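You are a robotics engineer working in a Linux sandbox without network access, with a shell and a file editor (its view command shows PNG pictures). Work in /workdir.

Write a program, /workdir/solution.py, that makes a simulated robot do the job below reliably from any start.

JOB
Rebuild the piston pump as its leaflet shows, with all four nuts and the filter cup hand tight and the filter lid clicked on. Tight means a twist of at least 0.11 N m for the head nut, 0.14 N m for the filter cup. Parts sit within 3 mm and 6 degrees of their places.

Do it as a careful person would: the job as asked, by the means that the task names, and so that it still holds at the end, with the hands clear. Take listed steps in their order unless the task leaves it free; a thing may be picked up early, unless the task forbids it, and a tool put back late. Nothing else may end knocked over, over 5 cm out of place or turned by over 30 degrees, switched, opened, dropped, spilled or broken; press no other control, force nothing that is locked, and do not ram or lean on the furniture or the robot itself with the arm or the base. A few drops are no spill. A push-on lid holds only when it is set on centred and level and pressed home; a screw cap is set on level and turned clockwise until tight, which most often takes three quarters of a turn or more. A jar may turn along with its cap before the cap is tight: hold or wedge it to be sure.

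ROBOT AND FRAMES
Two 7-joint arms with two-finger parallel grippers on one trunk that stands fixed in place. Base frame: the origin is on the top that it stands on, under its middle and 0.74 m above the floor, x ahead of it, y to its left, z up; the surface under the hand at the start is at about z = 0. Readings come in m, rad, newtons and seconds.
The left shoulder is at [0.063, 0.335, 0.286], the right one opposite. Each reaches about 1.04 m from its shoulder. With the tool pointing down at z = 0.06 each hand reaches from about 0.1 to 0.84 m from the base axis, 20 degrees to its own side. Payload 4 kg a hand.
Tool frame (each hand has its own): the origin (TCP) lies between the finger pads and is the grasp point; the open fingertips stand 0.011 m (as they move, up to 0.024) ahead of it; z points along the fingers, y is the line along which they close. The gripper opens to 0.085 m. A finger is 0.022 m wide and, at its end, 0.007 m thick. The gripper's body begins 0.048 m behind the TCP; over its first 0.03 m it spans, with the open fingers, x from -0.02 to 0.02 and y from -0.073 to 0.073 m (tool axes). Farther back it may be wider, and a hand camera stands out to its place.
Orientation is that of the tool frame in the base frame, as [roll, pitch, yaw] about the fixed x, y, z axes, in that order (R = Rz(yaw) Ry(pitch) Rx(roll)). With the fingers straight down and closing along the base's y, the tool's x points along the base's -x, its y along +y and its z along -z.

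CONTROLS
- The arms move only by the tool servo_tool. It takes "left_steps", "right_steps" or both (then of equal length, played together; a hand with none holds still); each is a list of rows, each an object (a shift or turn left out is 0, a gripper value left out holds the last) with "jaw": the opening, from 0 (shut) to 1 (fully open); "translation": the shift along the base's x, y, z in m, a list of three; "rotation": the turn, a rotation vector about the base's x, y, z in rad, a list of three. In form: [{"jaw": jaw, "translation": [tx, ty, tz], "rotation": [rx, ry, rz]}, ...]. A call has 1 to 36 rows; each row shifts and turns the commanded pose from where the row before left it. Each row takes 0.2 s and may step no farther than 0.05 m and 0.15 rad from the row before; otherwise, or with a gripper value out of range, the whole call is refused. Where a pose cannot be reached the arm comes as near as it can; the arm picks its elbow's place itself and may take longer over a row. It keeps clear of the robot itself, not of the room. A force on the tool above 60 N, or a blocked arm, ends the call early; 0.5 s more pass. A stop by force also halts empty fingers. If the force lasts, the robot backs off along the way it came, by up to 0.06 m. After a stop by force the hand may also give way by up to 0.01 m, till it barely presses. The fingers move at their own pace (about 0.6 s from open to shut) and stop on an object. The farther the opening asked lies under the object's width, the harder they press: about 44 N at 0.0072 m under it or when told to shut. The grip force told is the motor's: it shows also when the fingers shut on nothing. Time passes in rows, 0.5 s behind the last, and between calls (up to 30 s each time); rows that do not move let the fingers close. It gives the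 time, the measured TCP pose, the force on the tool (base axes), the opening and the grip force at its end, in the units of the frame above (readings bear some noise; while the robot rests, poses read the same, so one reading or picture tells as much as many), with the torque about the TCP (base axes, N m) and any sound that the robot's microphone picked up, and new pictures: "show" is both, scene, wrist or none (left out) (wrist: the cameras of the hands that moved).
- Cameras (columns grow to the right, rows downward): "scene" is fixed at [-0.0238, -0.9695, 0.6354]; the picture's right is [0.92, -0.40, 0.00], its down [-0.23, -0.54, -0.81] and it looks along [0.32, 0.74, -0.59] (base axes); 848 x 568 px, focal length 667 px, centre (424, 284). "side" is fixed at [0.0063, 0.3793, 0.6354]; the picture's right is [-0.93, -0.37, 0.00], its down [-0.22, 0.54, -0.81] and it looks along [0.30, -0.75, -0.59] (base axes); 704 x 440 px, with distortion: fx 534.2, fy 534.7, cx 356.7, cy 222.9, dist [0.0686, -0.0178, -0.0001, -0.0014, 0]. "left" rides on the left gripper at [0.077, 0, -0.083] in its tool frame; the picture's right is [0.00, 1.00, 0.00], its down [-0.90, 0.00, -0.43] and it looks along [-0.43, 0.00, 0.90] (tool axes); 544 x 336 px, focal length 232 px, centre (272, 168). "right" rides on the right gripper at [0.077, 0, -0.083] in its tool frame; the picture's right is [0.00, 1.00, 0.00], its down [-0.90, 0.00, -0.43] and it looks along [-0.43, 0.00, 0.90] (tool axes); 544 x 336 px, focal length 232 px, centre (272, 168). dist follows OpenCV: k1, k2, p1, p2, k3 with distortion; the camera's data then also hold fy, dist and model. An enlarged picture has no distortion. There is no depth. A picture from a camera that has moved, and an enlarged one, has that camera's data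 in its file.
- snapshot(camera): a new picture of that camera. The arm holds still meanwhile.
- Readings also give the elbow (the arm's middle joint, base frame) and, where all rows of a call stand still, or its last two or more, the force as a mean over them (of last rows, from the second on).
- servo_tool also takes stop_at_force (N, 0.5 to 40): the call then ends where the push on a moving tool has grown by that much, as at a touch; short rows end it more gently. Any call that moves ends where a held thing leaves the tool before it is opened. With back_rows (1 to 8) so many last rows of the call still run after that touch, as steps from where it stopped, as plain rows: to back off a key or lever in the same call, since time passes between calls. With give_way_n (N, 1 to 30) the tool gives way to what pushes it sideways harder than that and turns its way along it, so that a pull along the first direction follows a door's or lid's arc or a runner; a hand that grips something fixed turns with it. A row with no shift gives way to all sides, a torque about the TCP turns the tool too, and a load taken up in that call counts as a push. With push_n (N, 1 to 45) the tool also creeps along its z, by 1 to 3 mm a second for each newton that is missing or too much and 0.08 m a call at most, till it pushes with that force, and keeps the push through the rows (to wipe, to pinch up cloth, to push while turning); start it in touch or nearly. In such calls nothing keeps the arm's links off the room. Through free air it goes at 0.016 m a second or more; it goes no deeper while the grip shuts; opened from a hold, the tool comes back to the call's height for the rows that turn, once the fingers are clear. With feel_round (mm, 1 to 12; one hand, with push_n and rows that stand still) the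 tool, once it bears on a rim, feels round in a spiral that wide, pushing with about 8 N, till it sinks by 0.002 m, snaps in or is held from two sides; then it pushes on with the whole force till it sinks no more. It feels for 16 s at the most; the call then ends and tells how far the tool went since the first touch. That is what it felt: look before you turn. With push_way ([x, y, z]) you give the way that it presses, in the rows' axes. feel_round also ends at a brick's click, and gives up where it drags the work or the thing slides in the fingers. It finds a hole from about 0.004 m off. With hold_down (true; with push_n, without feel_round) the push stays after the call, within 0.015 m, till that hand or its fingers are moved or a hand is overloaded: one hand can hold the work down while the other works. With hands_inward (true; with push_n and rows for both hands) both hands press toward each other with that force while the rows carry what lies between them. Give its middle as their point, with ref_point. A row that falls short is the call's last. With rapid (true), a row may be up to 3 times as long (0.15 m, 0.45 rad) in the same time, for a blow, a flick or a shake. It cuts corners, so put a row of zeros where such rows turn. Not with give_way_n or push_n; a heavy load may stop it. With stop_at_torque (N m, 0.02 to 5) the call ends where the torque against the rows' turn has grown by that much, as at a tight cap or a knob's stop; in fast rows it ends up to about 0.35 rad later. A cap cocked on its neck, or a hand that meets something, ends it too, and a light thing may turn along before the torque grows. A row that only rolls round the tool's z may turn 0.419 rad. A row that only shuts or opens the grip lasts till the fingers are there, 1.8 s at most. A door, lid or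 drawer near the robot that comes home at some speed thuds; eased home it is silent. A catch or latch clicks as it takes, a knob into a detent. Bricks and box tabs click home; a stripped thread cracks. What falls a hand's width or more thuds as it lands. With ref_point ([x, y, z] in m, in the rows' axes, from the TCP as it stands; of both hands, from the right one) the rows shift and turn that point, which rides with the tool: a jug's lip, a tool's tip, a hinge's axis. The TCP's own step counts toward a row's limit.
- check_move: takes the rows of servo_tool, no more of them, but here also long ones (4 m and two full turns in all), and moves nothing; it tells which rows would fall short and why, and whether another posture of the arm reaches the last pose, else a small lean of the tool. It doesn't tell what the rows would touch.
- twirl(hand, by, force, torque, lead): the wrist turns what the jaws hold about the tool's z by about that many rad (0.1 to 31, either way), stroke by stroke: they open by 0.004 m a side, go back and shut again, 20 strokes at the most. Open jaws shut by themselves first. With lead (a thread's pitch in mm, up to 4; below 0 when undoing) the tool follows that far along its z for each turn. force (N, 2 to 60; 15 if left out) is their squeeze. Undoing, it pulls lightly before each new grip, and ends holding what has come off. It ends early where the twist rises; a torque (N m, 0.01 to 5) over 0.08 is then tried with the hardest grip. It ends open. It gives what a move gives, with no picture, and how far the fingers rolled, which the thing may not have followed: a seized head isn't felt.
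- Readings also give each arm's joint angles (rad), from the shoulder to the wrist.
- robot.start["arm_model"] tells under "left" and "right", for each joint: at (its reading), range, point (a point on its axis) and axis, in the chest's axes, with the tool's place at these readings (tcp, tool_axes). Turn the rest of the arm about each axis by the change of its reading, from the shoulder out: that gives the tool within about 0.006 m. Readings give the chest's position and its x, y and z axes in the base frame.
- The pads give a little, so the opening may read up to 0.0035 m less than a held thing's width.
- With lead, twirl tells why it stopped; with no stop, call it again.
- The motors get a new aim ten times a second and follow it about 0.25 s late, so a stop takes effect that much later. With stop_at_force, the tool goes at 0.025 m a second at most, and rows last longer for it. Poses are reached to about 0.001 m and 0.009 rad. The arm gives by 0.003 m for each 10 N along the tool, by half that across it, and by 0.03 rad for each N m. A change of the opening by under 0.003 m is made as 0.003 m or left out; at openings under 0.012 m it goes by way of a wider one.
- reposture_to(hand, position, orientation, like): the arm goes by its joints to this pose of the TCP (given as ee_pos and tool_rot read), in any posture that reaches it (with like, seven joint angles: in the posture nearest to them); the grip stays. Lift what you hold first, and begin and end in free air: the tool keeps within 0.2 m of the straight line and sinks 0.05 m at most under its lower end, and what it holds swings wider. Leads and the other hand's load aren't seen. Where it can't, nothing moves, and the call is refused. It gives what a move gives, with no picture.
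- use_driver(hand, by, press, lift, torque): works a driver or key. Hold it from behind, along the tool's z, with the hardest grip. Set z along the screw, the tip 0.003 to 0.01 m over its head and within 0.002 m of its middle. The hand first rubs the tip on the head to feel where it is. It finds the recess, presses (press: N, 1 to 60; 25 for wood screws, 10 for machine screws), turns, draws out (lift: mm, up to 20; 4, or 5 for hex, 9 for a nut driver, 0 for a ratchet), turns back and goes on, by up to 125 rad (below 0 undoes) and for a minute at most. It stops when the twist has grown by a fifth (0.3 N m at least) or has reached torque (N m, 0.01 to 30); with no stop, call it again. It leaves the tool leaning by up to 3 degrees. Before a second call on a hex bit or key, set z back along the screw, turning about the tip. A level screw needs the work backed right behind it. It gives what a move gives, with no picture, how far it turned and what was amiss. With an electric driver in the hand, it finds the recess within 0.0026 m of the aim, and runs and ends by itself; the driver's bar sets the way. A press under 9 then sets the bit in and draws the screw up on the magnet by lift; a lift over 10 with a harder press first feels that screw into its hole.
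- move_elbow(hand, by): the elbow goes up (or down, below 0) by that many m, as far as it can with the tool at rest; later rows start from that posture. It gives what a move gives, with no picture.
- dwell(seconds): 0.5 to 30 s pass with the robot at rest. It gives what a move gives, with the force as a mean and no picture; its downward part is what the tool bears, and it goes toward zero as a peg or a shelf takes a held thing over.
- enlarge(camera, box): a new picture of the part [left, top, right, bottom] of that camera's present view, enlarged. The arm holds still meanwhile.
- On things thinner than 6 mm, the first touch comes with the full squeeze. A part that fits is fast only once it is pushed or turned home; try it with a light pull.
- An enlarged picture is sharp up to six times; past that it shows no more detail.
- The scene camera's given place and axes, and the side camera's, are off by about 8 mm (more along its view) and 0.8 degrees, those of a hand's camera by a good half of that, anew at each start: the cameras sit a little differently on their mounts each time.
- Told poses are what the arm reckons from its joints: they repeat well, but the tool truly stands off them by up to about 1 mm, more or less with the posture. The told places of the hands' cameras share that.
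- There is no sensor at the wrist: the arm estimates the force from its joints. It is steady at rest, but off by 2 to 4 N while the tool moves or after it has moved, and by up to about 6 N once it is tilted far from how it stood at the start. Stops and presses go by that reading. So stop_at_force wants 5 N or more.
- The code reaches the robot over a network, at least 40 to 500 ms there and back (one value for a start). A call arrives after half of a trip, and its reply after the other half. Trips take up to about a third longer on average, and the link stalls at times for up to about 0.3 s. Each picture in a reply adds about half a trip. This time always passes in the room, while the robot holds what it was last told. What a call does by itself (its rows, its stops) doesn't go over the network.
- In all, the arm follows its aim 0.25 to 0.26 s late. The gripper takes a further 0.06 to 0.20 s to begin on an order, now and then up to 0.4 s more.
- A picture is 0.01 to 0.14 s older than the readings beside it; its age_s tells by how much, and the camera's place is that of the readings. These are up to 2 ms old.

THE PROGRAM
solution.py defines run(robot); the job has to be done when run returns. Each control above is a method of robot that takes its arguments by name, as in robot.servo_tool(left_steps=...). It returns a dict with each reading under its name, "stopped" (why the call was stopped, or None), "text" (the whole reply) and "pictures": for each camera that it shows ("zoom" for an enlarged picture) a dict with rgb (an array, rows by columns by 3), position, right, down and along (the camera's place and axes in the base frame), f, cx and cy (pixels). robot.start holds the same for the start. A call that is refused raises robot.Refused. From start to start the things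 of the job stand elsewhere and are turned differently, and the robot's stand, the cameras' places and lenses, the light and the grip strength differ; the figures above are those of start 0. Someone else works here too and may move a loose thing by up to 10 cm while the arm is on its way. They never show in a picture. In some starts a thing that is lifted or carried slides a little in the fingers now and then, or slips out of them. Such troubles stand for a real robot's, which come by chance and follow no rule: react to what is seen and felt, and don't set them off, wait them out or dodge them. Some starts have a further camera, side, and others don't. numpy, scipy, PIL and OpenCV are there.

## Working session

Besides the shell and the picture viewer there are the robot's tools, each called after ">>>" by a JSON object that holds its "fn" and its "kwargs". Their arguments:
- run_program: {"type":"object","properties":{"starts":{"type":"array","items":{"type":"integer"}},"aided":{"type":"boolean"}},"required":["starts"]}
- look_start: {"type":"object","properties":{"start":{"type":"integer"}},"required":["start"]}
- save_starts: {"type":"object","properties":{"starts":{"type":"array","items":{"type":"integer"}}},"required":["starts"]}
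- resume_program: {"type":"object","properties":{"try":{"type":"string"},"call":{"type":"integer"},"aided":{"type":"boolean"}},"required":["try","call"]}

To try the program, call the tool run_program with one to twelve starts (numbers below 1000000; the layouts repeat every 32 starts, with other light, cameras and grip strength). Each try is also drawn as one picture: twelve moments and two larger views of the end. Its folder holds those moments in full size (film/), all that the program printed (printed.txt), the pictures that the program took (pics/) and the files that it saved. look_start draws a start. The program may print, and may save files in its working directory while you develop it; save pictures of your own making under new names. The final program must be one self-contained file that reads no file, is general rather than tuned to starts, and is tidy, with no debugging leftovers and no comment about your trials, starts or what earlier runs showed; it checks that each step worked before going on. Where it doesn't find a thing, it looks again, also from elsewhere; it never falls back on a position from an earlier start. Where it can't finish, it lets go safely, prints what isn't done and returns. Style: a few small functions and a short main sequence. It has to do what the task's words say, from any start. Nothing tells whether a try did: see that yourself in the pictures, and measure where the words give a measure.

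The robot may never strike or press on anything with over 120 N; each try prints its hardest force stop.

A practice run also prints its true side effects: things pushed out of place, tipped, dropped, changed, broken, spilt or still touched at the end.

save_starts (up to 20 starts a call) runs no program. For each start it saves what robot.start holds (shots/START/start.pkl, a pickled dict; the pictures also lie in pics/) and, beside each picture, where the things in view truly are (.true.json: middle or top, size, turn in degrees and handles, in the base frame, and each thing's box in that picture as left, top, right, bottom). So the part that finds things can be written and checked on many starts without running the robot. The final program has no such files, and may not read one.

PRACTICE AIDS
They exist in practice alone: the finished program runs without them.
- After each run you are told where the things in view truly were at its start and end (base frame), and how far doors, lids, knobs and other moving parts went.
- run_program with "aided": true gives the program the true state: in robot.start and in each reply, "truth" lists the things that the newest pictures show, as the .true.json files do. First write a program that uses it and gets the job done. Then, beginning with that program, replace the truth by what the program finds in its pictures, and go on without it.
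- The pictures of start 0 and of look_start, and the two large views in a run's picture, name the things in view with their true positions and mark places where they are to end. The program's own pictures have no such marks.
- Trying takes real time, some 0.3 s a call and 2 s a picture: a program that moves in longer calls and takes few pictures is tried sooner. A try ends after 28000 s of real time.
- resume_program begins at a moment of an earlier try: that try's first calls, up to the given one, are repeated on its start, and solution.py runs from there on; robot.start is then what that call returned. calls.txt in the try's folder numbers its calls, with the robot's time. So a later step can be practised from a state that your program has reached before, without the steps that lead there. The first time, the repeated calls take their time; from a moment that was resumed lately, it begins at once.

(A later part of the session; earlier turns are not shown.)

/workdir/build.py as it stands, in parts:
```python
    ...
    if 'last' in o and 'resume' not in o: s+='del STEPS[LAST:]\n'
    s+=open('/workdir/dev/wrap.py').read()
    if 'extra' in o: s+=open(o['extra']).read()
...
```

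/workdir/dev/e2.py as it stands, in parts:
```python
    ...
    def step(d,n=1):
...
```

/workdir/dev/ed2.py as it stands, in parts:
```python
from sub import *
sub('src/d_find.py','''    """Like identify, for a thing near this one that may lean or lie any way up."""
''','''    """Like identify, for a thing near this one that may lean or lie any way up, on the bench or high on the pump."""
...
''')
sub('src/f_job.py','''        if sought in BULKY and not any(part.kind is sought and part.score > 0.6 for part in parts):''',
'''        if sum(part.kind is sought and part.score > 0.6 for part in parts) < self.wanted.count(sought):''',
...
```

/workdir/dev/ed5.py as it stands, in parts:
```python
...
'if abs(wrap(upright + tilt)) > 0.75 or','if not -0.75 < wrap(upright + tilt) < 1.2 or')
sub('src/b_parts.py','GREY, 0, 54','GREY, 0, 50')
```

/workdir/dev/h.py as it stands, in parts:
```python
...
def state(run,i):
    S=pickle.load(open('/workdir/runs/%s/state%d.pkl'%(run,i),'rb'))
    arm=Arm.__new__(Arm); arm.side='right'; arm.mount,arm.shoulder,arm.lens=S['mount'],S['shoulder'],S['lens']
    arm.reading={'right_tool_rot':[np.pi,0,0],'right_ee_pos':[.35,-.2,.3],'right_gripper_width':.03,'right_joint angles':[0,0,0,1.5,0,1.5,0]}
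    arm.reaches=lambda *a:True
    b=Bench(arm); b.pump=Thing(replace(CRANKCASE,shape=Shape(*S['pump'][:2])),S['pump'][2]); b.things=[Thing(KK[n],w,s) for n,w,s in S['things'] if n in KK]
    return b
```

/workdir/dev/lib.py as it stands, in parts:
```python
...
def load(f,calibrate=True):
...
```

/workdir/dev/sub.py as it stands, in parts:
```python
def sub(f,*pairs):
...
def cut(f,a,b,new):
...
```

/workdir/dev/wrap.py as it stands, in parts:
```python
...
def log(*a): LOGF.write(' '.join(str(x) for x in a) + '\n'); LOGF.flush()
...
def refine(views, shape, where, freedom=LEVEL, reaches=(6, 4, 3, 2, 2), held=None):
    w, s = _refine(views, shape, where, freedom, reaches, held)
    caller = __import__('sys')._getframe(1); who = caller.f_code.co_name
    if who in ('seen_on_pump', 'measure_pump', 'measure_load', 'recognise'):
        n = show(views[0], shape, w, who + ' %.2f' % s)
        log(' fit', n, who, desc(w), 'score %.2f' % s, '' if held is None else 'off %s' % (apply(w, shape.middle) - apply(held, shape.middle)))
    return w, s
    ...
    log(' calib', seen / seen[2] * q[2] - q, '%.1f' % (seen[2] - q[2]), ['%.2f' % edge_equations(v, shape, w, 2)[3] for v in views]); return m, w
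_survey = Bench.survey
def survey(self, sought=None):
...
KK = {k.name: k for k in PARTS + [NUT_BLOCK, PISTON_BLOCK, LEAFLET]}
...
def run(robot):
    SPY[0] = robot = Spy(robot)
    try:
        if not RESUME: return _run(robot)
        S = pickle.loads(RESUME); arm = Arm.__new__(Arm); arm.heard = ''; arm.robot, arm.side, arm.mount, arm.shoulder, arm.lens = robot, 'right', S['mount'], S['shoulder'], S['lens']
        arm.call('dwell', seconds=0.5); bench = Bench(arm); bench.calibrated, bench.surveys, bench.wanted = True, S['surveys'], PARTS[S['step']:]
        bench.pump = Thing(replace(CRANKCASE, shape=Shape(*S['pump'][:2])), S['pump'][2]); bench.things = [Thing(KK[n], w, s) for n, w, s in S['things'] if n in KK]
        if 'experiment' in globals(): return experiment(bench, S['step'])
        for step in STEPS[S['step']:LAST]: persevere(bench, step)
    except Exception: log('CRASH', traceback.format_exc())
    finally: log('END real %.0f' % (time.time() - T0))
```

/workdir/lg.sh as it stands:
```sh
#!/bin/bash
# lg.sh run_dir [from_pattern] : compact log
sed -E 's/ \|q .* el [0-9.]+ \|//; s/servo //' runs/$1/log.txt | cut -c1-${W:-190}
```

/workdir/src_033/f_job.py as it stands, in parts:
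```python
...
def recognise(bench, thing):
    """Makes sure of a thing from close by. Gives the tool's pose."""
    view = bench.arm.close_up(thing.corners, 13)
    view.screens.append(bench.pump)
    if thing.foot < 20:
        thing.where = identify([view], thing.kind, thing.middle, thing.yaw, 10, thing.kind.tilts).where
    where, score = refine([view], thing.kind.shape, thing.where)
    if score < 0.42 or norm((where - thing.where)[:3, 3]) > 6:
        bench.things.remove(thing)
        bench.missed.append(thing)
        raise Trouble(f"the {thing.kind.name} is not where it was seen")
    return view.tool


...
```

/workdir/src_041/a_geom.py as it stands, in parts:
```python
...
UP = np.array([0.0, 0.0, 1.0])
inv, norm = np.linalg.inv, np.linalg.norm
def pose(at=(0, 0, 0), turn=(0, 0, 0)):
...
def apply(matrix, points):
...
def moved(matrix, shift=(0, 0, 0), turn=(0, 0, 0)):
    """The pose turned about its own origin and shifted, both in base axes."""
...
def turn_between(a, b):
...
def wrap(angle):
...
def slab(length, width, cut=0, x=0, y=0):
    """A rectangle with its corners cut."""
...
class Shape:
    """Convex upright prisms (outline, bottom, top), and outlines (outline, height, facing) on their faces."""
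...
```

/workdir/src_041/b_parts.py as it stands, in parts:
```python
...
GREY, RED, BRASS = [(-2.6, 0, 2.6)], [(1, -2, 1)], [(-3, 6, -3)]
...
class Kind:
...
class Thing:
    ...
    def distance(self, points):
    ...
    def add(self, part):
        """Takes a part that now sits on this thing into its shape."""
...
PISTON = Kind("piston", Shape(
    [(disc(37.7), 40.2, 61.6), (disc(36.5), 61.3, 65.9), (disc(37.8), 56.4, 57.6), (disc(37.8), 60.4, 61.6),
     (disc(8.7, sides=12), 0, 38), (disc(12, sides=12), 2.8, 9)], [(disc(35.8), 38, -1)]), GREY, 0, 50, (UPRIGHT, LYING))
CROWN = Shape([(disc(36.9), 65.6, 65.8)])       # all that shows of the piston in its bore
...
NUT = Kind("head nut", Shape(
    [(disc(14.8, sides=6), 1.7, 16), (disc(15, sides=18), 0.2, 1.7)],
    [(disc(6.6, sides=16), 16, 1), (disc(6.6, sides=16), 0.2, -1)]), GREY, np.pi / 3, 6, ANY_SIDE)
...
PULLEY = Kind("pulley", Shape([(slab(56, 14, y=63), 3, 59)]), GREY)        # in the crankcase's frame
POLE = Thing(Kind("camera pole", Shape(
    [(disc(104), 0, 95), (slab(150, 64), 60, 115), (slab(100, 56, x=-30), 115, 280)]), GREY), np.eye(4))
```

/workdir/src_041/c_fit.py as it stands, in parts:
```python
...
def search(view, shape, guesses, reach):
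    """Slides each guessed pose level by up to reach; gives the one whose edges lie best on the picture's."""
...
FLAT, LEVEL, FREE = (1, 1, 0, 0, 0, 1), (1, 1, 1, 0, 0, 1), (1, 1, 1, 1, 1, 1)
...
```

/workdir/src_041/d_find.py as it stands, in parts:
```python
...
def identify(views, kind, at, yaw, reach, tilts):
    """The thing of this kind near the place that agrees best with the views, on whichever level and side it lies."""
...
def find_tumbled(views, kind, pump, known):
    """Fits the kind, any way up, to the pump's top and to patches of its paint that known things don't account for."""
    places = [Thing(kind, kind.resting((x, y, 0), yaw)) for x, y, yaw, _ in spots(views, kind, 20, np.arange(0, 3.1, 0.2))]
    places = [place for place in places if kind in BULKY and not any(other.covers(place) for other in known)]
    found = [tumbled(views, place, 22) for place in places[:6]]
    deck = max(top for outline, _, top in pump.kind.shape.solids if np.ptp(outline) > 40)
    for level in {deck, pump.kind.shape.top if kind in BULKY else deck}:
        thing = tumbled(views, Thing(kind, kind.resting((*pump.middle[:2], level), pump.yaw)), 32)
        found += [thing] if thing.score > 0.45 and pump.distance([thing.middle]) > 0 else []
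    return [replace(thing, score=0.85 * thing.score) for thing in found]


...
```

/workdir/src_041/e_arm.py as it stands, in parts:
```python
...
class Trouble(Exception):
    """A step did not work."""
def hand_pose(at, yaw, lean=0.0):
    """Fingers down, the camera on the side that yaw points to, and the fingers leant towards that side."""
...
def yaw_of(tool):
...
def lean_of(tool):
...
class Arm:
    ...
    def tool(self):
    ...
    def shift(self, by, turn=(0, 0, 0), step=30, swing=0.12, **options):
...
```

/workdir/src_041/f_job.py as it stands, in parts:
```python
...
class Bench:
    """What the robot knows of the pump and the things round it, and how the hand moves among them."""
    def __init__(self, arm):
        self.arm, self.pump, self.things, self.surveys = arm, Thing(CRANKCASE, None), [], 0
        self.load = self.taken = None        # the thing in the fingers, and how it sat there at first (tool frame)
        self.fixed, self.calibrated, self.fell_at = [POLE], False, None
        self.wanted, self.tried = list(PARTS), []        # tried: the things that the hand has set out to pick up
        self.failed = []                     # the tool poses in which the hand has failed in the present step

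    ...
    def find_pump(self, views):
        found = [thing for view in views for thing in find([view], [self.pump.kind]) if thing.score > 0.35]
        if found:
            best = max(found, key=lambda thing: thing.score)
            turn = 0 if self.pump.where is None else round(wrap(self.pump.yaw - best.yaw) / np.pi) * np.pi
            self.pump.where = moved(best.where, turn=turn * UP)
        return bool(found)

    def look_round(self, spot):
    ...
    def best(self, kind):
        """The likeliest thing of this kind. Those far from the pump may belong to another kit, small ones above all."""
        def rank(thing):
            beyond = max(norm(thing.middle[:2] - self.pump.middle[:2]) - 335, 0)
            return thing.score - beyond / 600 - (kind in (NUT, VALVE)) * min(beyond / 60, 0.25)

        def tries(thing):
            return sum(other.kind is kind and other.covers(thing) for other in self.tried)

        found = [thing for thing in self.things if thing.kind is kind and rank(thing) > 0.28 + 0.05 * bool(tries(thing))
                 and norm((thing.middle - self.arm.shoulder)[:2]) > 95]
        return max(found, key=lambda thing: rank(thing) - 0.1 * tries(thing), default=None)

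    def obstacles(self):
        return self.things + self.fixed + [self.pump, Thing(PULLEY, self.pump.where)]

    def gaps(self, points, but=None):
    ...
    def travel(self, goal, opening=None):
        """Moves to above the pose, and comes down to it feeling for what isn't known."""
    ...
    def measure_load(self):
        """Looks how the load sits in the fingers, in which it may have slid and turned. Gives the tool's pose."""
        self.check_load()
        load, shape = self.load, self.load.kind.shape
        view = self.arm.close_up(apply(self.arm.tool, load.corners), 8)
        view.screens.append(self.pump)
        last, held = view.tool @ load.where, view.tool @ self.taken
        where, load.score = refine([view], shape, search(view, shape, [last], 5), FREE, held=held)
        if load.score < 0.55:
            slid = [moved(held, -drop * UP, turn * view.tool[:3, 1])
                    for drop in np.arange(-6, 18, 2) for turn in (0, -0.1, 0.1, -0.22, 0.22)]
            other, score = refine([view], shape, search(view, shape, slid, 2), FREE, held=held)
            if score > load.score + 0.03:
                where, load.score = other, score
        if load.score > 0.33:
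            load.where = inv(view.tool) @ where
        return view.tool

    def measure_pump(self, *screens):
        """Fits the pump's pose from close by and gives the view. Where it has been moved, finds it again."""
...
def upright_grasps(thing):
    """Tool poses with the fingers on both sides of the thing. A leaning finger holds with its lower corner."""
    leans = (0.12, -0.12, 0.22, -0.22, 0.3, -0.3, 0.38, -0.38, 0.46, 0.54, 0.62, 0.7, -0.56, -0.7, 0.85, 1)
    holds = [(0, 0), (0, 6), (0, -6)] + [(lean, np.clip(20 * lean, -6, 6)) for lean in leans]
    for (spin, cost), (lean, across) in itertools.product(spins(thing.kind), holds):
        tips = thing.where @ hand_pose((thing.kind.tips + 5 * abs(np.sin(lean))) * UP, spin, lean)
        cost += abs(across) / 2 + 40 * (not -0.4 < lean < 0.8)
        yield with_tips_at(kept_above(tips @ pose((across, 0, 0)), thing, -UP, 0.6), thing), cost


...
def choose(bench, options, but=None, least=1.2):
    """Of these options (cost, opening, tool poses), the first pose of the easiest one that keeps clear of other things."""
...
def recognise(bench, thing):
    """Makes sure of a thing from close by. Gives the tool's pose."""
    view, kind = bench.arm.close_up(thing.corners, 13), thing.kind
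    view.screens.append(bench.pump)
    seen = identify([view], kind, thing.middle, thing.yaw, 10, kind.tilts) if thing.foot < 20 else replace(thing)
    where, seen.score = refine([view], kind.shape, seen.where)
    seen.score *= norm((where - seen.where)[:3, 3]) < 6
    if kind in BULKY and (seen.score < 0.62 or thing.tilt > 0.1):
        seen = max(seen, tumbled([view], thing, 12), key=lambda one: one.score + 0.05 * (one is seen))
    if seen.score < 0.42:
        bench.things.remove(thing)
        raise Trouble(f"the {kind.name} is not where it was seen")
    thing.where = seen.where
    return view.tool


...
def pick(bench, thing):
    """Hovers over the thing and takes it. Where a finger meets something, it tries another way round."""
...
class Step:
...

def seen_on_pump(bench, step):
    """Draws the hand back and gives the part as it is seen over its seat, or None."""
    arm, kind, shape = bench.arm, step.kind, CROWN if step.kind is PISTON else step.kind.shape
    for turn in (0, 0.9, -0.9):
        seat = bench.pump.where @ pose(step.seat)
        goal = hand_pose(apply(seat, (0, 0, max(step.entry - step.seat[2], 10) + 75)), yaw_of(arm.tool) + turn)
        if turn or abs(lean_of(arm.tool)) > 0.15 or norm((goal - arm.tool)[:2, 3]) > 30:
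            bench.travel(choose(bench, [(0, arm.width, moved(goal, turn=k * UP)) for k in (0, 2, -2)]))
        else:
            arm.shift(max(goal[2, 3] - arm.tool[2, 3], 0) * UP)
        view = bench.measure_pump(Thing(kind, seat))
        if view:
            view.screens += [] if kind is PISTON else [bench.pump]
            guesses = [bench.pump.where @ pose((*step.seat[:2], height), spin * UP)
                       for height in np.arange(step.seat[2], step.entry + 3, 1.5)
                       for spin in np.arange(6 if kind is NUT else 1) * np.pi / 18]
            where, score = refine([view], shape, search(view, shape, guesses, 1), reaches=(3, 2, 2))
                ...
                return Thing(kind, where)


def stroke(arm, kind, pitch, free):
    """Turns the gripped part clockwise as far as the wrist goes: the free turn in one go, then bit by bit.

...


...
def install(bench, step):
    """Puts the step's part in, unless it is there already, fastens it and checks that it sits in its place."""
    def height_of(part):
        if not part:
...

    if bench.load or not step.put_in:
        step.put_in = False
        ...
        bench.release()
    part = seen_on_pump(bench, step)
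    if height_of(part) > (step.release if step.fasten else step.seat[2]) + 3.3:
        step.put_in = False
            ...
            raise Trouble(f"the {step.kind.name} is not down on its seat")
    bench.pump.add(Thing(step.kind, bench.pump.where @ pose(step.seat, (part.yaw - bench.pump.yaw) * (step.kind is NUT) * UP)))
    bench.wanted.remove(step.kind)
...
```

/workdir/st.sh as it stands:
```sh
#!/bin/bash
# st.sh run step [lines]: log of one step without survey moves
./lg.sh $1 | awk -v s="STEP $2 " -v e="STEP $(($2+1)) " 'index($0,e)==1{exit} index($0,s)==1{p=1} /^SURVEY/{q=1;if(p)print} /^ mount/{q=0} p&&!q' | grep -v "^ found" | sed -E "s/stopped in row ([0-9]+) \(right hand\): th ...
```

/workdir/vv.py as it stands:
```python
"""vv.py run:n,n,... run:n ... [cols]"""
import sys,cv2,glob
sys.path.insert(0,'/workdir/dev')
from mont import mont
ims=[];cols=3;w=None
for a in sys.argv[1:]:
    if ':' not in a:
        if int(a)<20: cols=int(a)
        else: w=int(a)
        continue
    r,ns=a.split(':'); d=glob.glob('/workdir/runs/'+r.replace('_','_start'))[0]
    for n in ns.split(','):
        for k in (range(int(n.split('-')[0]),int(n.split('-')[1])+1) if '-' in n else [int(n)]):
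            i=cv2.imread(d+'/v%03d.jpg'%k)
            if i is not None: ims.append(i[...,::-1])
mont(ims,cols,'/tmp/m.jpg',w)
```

```bash
cd /workdir; W=130 ./st.sh 041_start133 6 22 | grep "measure_load" | head -8; python vv.py 041_133:62,64,68,72 041_130:91,92,93,99 4 400
```

```text
 fit 63 measure_load [ 347.39 -187.01 147.87] yaw 89.9 tilt [ 0.89 -1.88] score 0.47 off [-0.16 -0.61 -5.14]
 fit 64 measure_load [ 347.17 -186.74 148.21] yaw 89.9 tilt [ 1.39 -3.29] score 0.57 off [-0.31 -0.54 -4.81]
 fit 66 measure_load [ 349.35 -234.62 137.77] yaw 90.1 tilt [-0.38 0.42] score 0.58 off [-0.15 -0.55 -5.38]
 fit 67 measure_load [ 349.36 -234.65 137.82] yaw 90.6 tilt [-0.45 0.55] score 0.57 off [-0.12 -0.54 -5.41]
 fit 68 measure_load [ 349.24 -235.46 137.79] yaw 90.5 tilt [-0.11 0.08] score 0.55 off [-0.15 -0.54 -5.38]
 fit 69 measure_load [ 349.41 -235.44 135.93] yaw 90.6 tilt [-0.09 0.22] score 0.56 off [-0.15 -0.54 -5.4 ]
```

View /tmp/m.jpg

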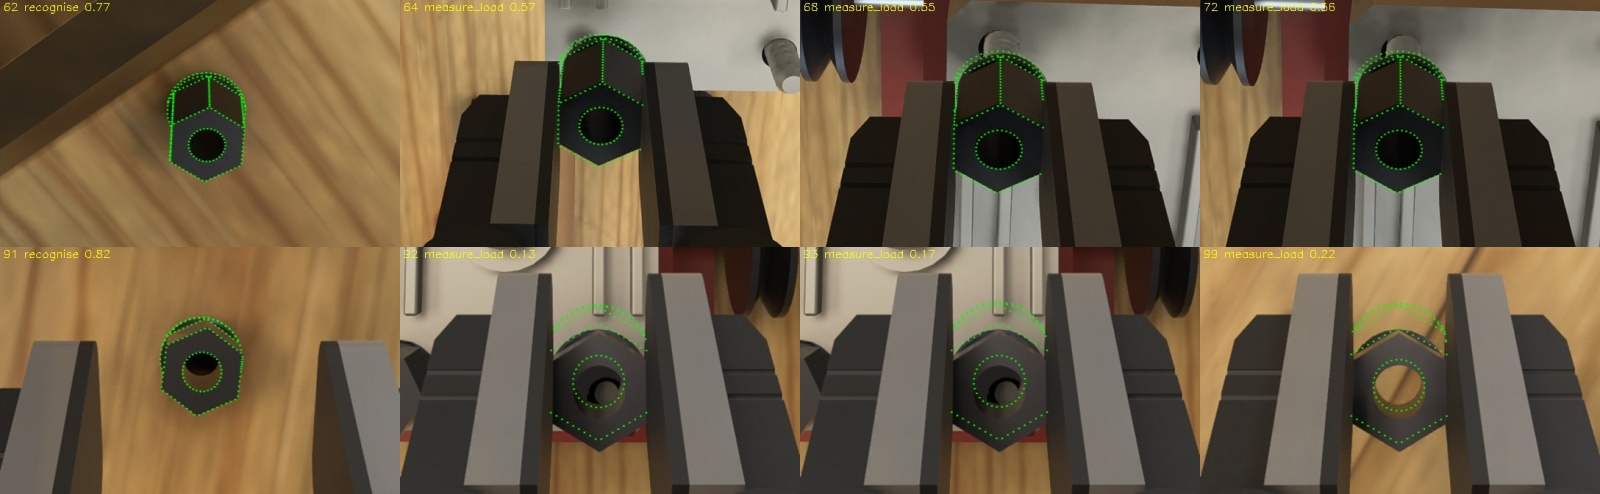

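```bash
cd /workdir; python - <<'E'
import sys; sys.path.insert(0,'dev')
from sub import *
cut('src/f_job.py','def seen_on_pump(','def stroke(','''def seen_on_pump(bench, step, height):
    """Draws the hand back and looks for the part over its seat. Gives it, and whether its foot is down at this height."""
    arm, kind, shape, seen = bench.arm, step.kind, CROWN if step.kind is PISTON else step.kind.shape, []
    for turn in (0, 0.9, -0.9):
        seat = bench.pump.where @ pose(step.seat)
        goal = hand_pose(apply(seat, (0, 0, max(step.entry - step.seat[2], 10) + 75)), yaw_of(arm.tool) + turn)
        arm.shift(max(goal[2, 3] - arm.tool[2, 3], 0) * UP)
        if turn or abs(lean_of(arm.tool)) > 0.15 or norm((goal - arm.tool)[:2, 3]) > 30:
            bench.travel(choose(bench, [(0, arm.width, moved(goal, turn=k * UP)) for k in (0, 2, -2)]))
        view = bench.measure_pump(Thing(kind, seat))
        if not view:
            continue
        view.screens += [] if kind is PISTON else [bench.pump]
        guesses = [bench.pump.where @ pose((*step.seat[:2], foot), spin * UP)
                   for foot in np.arange(step.seat[2], step.entry + 3, 1.5)
                   for spin in np.arange(6 if kind is NUT else 1) * np.pi / 18]
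        where, score = refine([view], shape, search(view, shape, guesses, 1), reaches=(3, 2, 2))
        if score > 0.45 and norm(apply(inv(bench.pump.where), where[:3, 3])[:2] - step.seat[:2]) < 2.5:
            seen.append(where)
            if np.mean(seen, 0)[2, 3] < height + 3:
                return Thing(kind, where), True
    if not seen:
        step.put_in = False
        raise Trouble(f"the {kind.name} is not seen on the pump")
    return Thing(kind, seen[-1]), False


''')
cut('src/f_job.py','    def height_of(part):','    if bench.load or not step.put_in:','')
cut('src/f_job.py','''    part = seen_on_pump(bench, step)
    if height_of''','    bench.pump.add(','''    part, down = seen_on_pump(bench, step, step.release if step.fasten else step.seat[2])
    if not down:
        step.put_in = False
        bench.things.append(part)
        pick(bench, part)
        raise Trouble(f"the {step.kind.name} caught on its way down")
    if step.fasten:
        step.fasten(bench, step, part)
        part, down = seen_on_pump(bench, step, step.seat[2])
        if not down:
            raise Trouble(f"the {step.kind.name} is not down on its seat")
''')
sub('src/f_job.py',
'''    seen = identify([view], kind, thing.middle, thing.yaw, 10, kind.tilts) if thing.foot < 20 else replace(thing)
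    where, seen.score = refine([view], kind.shape, seen.where)
    seen.score *= norm((where - seen.where)[:3, 3]) < 6
''','''    if thing.foot < 20:
        seen = identify([view], kind, thing.middle, thing.yaw, 10, kind.tilts)
        where, score = refine([view], kind.shape, seen.where)
        seen.score = score * (norm((where - seen.where)[:3, 3]) < 6)
    else:
        seen = Thing(kind, *refine([view], kind.shape, search(view, kind.shape, [thing.where], 3)))
''',
'''            slid = [moved(held, -drop * UP, turn * view.tool[:3, 1])
                    for drop in np.arange(-6, 18, 2) for turn in (0, -0.1, 0.1, -0.22, 0.22)]
            other, score = refine([view], shape, search(view, shape, slid, 2), FREE, held=held)
''','''            slid = [search(view, shape, [moved(held, -drop * UP, turn * view.tool[:3, 1])
                                         for turn in np.arange(-3, 4) * 0.1], 1) for drop in np.arange(-6, 18, 1.5)]
            other, score = max((refine([view], shape, guess, FREE, held=held) for guess in slid), key=lambda fit: fit[1])
''',
'''        cost += abs(across) / 2 + 40 * (not -0.4 < lean < 0.8)
''','''        cost += abs(across) / 2 + 40 * (not -0.4 < lean < 0.8) + 100 * abs(tips[2, 1])
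''',
'''        return self.things + self.fixed + [self.pump, Thing(PULLEY, self.pump.where)]
''','''        return self.things + self.fixed + [self.pump, Thing(PULLEY, self.pump.where), self.wall]
''',
'''        self.fixed, self.calibrated, self.fell_at = [POLE], False, None
''','''        self.fixed, self.wall, self.calibrated, self.fell_at = [POLE], None, False, None
''',
'''            self.pump.where = moved(best.where, turn=turn * UP)
''','''            self.pump.where = moved(best.where, turn=turn * UP)
            self.wall = self.wall or Thing(WALL, pose(best.where[:3, 3]))
''',
'''                 and norm((thing.middle - self.arm.shoulder)[:2]) > 95]''','''                 and min(norm((thing.middle - self.arm.shoulder)[:2]), self.wall.distance([thing.middle])) > 95]''')
sub('src/b_parts.py','''POLE = Thing''','''WALL = Kind("wall", Shape([(slab(100, 2400, x=455), 0, 1000)]), GREY)          # behind the crankcase
POLE = Thing''')
sub('src/d_find.py','np.ptp(outline) > 40','np.ptp(outline[:, 0]) > 40','pump.distance([thing.middle]) > 0 else','pump.distance([thing.middle]) > 3 else')
sub('dev/wrap.py',"bench.things = [Thing(KK[n]","bench.wall = Thing(WALL, pose(bench.pump.where[:3, 3])); bench.things = [Thing(KK[n]",
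 "if who in ('seen_on_pump', 'measure_pump', 'measure_load', 'recognise'):","if who in ('seen_on_pump', 'measure_pump', 'measure_load', 'recognise'):")
sub('dev/h.py',"b.things=[","b.wall=Thing(WALL,pose(b.pump.where[:3,3])); b.things=[")
sub('dev/wrap.py',"_survey = Bench.survey","""_measure_load = Bench.measure_load
def measure_load(self):
    before = self.load and self.load.where; t = _measure_load(self)
    if np.abs(self.load.where - before).max() > 0.7: log(' slid', self.load.middle - apply(self.taken, self.load.kind.shape.middle), 'turn %.2f score %.2f' % (norm(turn_between(self.taken, self.load.where)), self.load.score))
    return t
Bench.measure_load = measure_load
_survey = Bench.survey""")
E
python build.py resume=runs/041_start142/state10.pkl limit=1500; grep -E "^ ?66[0-4] " runs/041_start142/calls.txt | cut -c1-80
```

```text
1483 lines
660 1375.5 s check_move
661 1377.7 s servo_tool
662 1378.0 s enlarge
663 1380.0 s servo_tool
664 1381.6 s servo_tool
```

>>> {"fn": "resume_program", "kwargs": {"try": "041_start142", "call": 662}}

```text
start 142: the program ran to its end; ended at 1594 s after 85 calls; force stops 0; side effects: pump cup is still touched; picture: runs/042_start142/film.png
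truly, at the start (base frame, m): finned cylinder middle [0.145, 0.028, 0.022], turned 28.0 degrees; piston middle [0.225, 0.226, 0.033], turned -104.0 degrees; valve plate middle [0.338, 0.083, 0.016], turned -113.0 degrees; disc valve middle [0.33, -0.15, 0.008], turned -63.0 degrees; disc valve middle [0.186, -0.131, 0.008], turned 113.0 degrees; cylinder head middle [0.248, 0.132, 0.018], turned 94.0 degrees; pleated filter middle [0.424, -0.21, 0.013], turned -94.0 degrees; head nut middle [0.44, -0.267, 0.008], turned -109.0 degrees; head nut middle [0.395, -0.305, 0.008], turned -97.0 degrees; head nut middle [0.279, -0.292, 0.007], turned 88.0 degrees; head nut middle [0.408, -0.095, 0.008], turned -8.0 degrees; filter cup middle [-0.013, -0.243, 0.015], turned -105.0 degrees; filter lid middle [0.327, -0.321, 0.009], turned -54.0 degrees; pump leaflet middle [0.554, 0.048, 0.133], turned -92.0 degrees; light switch rocker middle [0.686, -0.25, 0.453], turned to 7.0 degrees (shut -7.0, open 7.0); pump crankcase middle [0.288, -0.055, 0.067], turned -90.0 degrees
truly, at the end (base frame, m): finned cylinder middle [0.281, -0.055, 0.072], turned 90.0 degrees; piston middle [0.28, -0.055, 0.057], turned 12.0 degrees; valve plate middle [0.281, -0.055, 0.098], turned -90.0 degrees; disc valve middle [0.281, -0.044, 0.106], turned -103.0 degrees; disc valve middle [0.28, -0.067, 0.106], turned 117.0 degrees; cylinder head middle [0.28, -0.055, 0.119], turned 90.0 degrees; pleated filter middle [0.424, -0.21, 0.013], turned -94.0 degrees; head nut middle [0.261, -0.085, 0.13], turned -170.0 degrees; head nut middle [0.299, -0.085, 0.13], turned -104.0 degrees; head nut middle [0.299, -0.025, 0.13], turned 70.0 degrees; head nut middle [0.261, -0.025, 0.13], turned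 -102.0 degrees; filter cup middle [0.28, -0.055, 0.143], turned -163.0 degrees; filter lid middle [0.327, -0.321, 0.009], turned -54.0 degrees; pump crankcase middle [0.288, -0.055, 0.067], turned -90.0 degrees; short plate rest middle [0.338, 0.083, 0.006], turned -113.0 degrees; pegged nut block middle [0.206, -0.24, 0.009], turned -89.0 degrees
truly, parts that move: light switch rocker turns from -7 (shut) to 7 (open) degrees: 7 at the start, 7 to 7 on the way, 7 at the end
```

```bash
cd /workdir; W=170 ./st.sh 042_start142 10 80 | tail -42; tail -12 runs/042_start142/log.txt | cut -c1-200
```

```text
 #72 1545.7 25 st0.35 [278.7 -55.8 167.8] F [-1.1, 1.4, 1.4] Mz -0.05 w 49.1 44.6
 #73 1547.3 2 [278.9 -56.6 167.7] F [0.5, -1.0, 1.2] Mz 0.07 w 62.0 0.0
 #74 1553.2 25 [279. -56.4 167.5] F [0.4, -1.0, 1.4] Mz -0.1 w 62.0 0.1
 #75 1554.8 2 [278.6 -55.5 168. ] F [-0.4, 0.8, 2.4] Mz -0.2 w 49.5 44.6
 #76 1565.0 25 st0.35 [278.7 -56.1 166.5] F [0.5, -0.2, 0.2] Mz -0.11 w 49.5 44.4
 #77 1566.4 2 [278.7 -56.1 166.5] F [0.3, -0.4, -0.1] Mz -0.14 w 62.4 0.1
 #78 1572.2 25 [279. -56.5 166.6] F [0.3, 0.3, 1.5] Mz -0.17 w 62.4 0.1
 #79 1573.8 2 [278.9 -55.7 166.7] F [-0.3, 1.8, 1.4] Mz 0.09 w 49.9 44.6
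 #80 1579.7 25 st0.35 [278.8 -55.8 164.9] F [-1.7, 1.6, 1.1] Mz 0.1 w 49.9 44.4
 #81 1581.1 2 [279.1 -56.3 164.9] F [-0.1, -1.0, 1.2] Mz -0.06 w 61.6 0.1
 #82 1586.9 25 [278.5 -56.3 164.9] F [0.1, -1.2, 1.1] Mz -0.02 w 61.6 0.1
 #83 1588.4 2 [278.5 -55.8 165.2] F [-0.1, 1.3, 1.7] Mz 0.01 w 49.1 44.3
 #84 1592.7 20 st0.35 [277.9 -55.8 164.3] F [-3.0, -0.7, 3.6] Mz -0.17 w 49.9 44.6 STOP18 torque
 #85 1594.0 4 st0.35 [278.9 -55.5 164.3] F [0.0, 0.8, -0.5] Mz -0.25 w 49.1 44.9 STOP3 torque
CRASH Traceback (most recent call last):
 File "solution.py", line 1480, in run
 for step in STEPS[S['step']:LAST]: persevere(bench, step)
 ~~~~~~~~~^^^^^^^^^^^^^
 File "solution.py", line 1466, in persevere
 try: return _persevere(bench, step)
 ~~~~~~~~~~^^^^^^^^^^^^^
 File "solution.py", line 1358, in persevere
 return install(bench, step)
 File "solution.py", line 1340, in install
 step.fasten(bench, step, part)
 ~~~~~~~~~~~^^^^^^^^^^^^^^^^^^^
 File "solution.py", line 1295, in screw_down
 tight = stroke(arm, kind, pitch, free)
 File "solution.py", line 1267, in stroke
 stops = 0 if arm.shift(-turn * pitch * (free > 0) * UP, -turn * UP, swing=0.21, **options) else stops + 1
 ~~~~~~~~~^^^^^^^^^^^^^^^^^^^^^^^^^^^^^^^^^^^^^^^^^^^^^^^^^^^^^^^^^^^^^^^^^^^^
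 File "solution.py", line 646, in shift
 return self.play([{"translation": shift.tolist(), "rotation": (np.array(turn) / count).tolist()}
 ~~~~~~~~~^^^^^^^^^^^^^^^^^^^^^^^^^^^^^^^^^^^^^^^^^^^^^^^^^^^^^^^^^^^^^^^^^^^^^^^^^^^^^^^^
 for shift in shifts], **options)
 ^^^^^^^^^^^^^^^^^^^^^^^^^^^^^^^^
 File "solution.py", line 640, in play
 return not any(self.call("servo_tool", **{self.side + "_steps": rows[k:k + 36]}, **options)["stopped"]
 ~~~^^^^^^^^^^^^^^^^^^^^^^^^^^^^^^^^^^^^^^^^^^^^^^^^^^^^^^^^^^^^^^^^^^^^^^^^^^^^^^^^^^^^^^^^
 or self.fell_short for k in range(0, len(rows), 36))
 ^^^^^^^^^^^^^^^^^^^^^^^^^^^^^^^^^^^^^^^^^^^^^^^^^^^^
 File "solution.py", line 640, in <genexpr>
  File "solution.py", line 640, in <genexpr>
    return not any(self.call("servo_tool", **{self.side + "_steps": rows[k:k + 36]}, **options)["stopped"]
                   ~~~~~~~~~^^^^^^^^^^^^^^^^^^^^^^^^^^^^^^^^^^^^^^^^^^^^^^^^^^^^^^^^^^^^^^^^^^^
  File "solution.py", line 608, in call
    self.reading = getattr(self.robot, control)(**arguments)
                   ~~~~~~~~~~~~~~~~~~~~~~~~~~~~^^^^^^^^^^^^^
  File "solution.py", line 1403, in f
    if time.time() - T0 > LIMIT: raise TimeoutError('real time limit')
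                                 ^^^^^^^^^^^^^^^^^^^^^^^^^^^^^^^^^^^^^
TimeoutError: real time limit

END real 1500
```

```bash
cd /workdir; sed -i 's/^FLIPS = .*/FLIPS = [0, 2, 3, 5, 5, 6, 10, 10, 11, 12, 12]; LEANS = 0.9, 1.4/' dev/x_flip.py; python build.py extra=dev/x_flip.py limit=2400
```

```text
1525 lines
```

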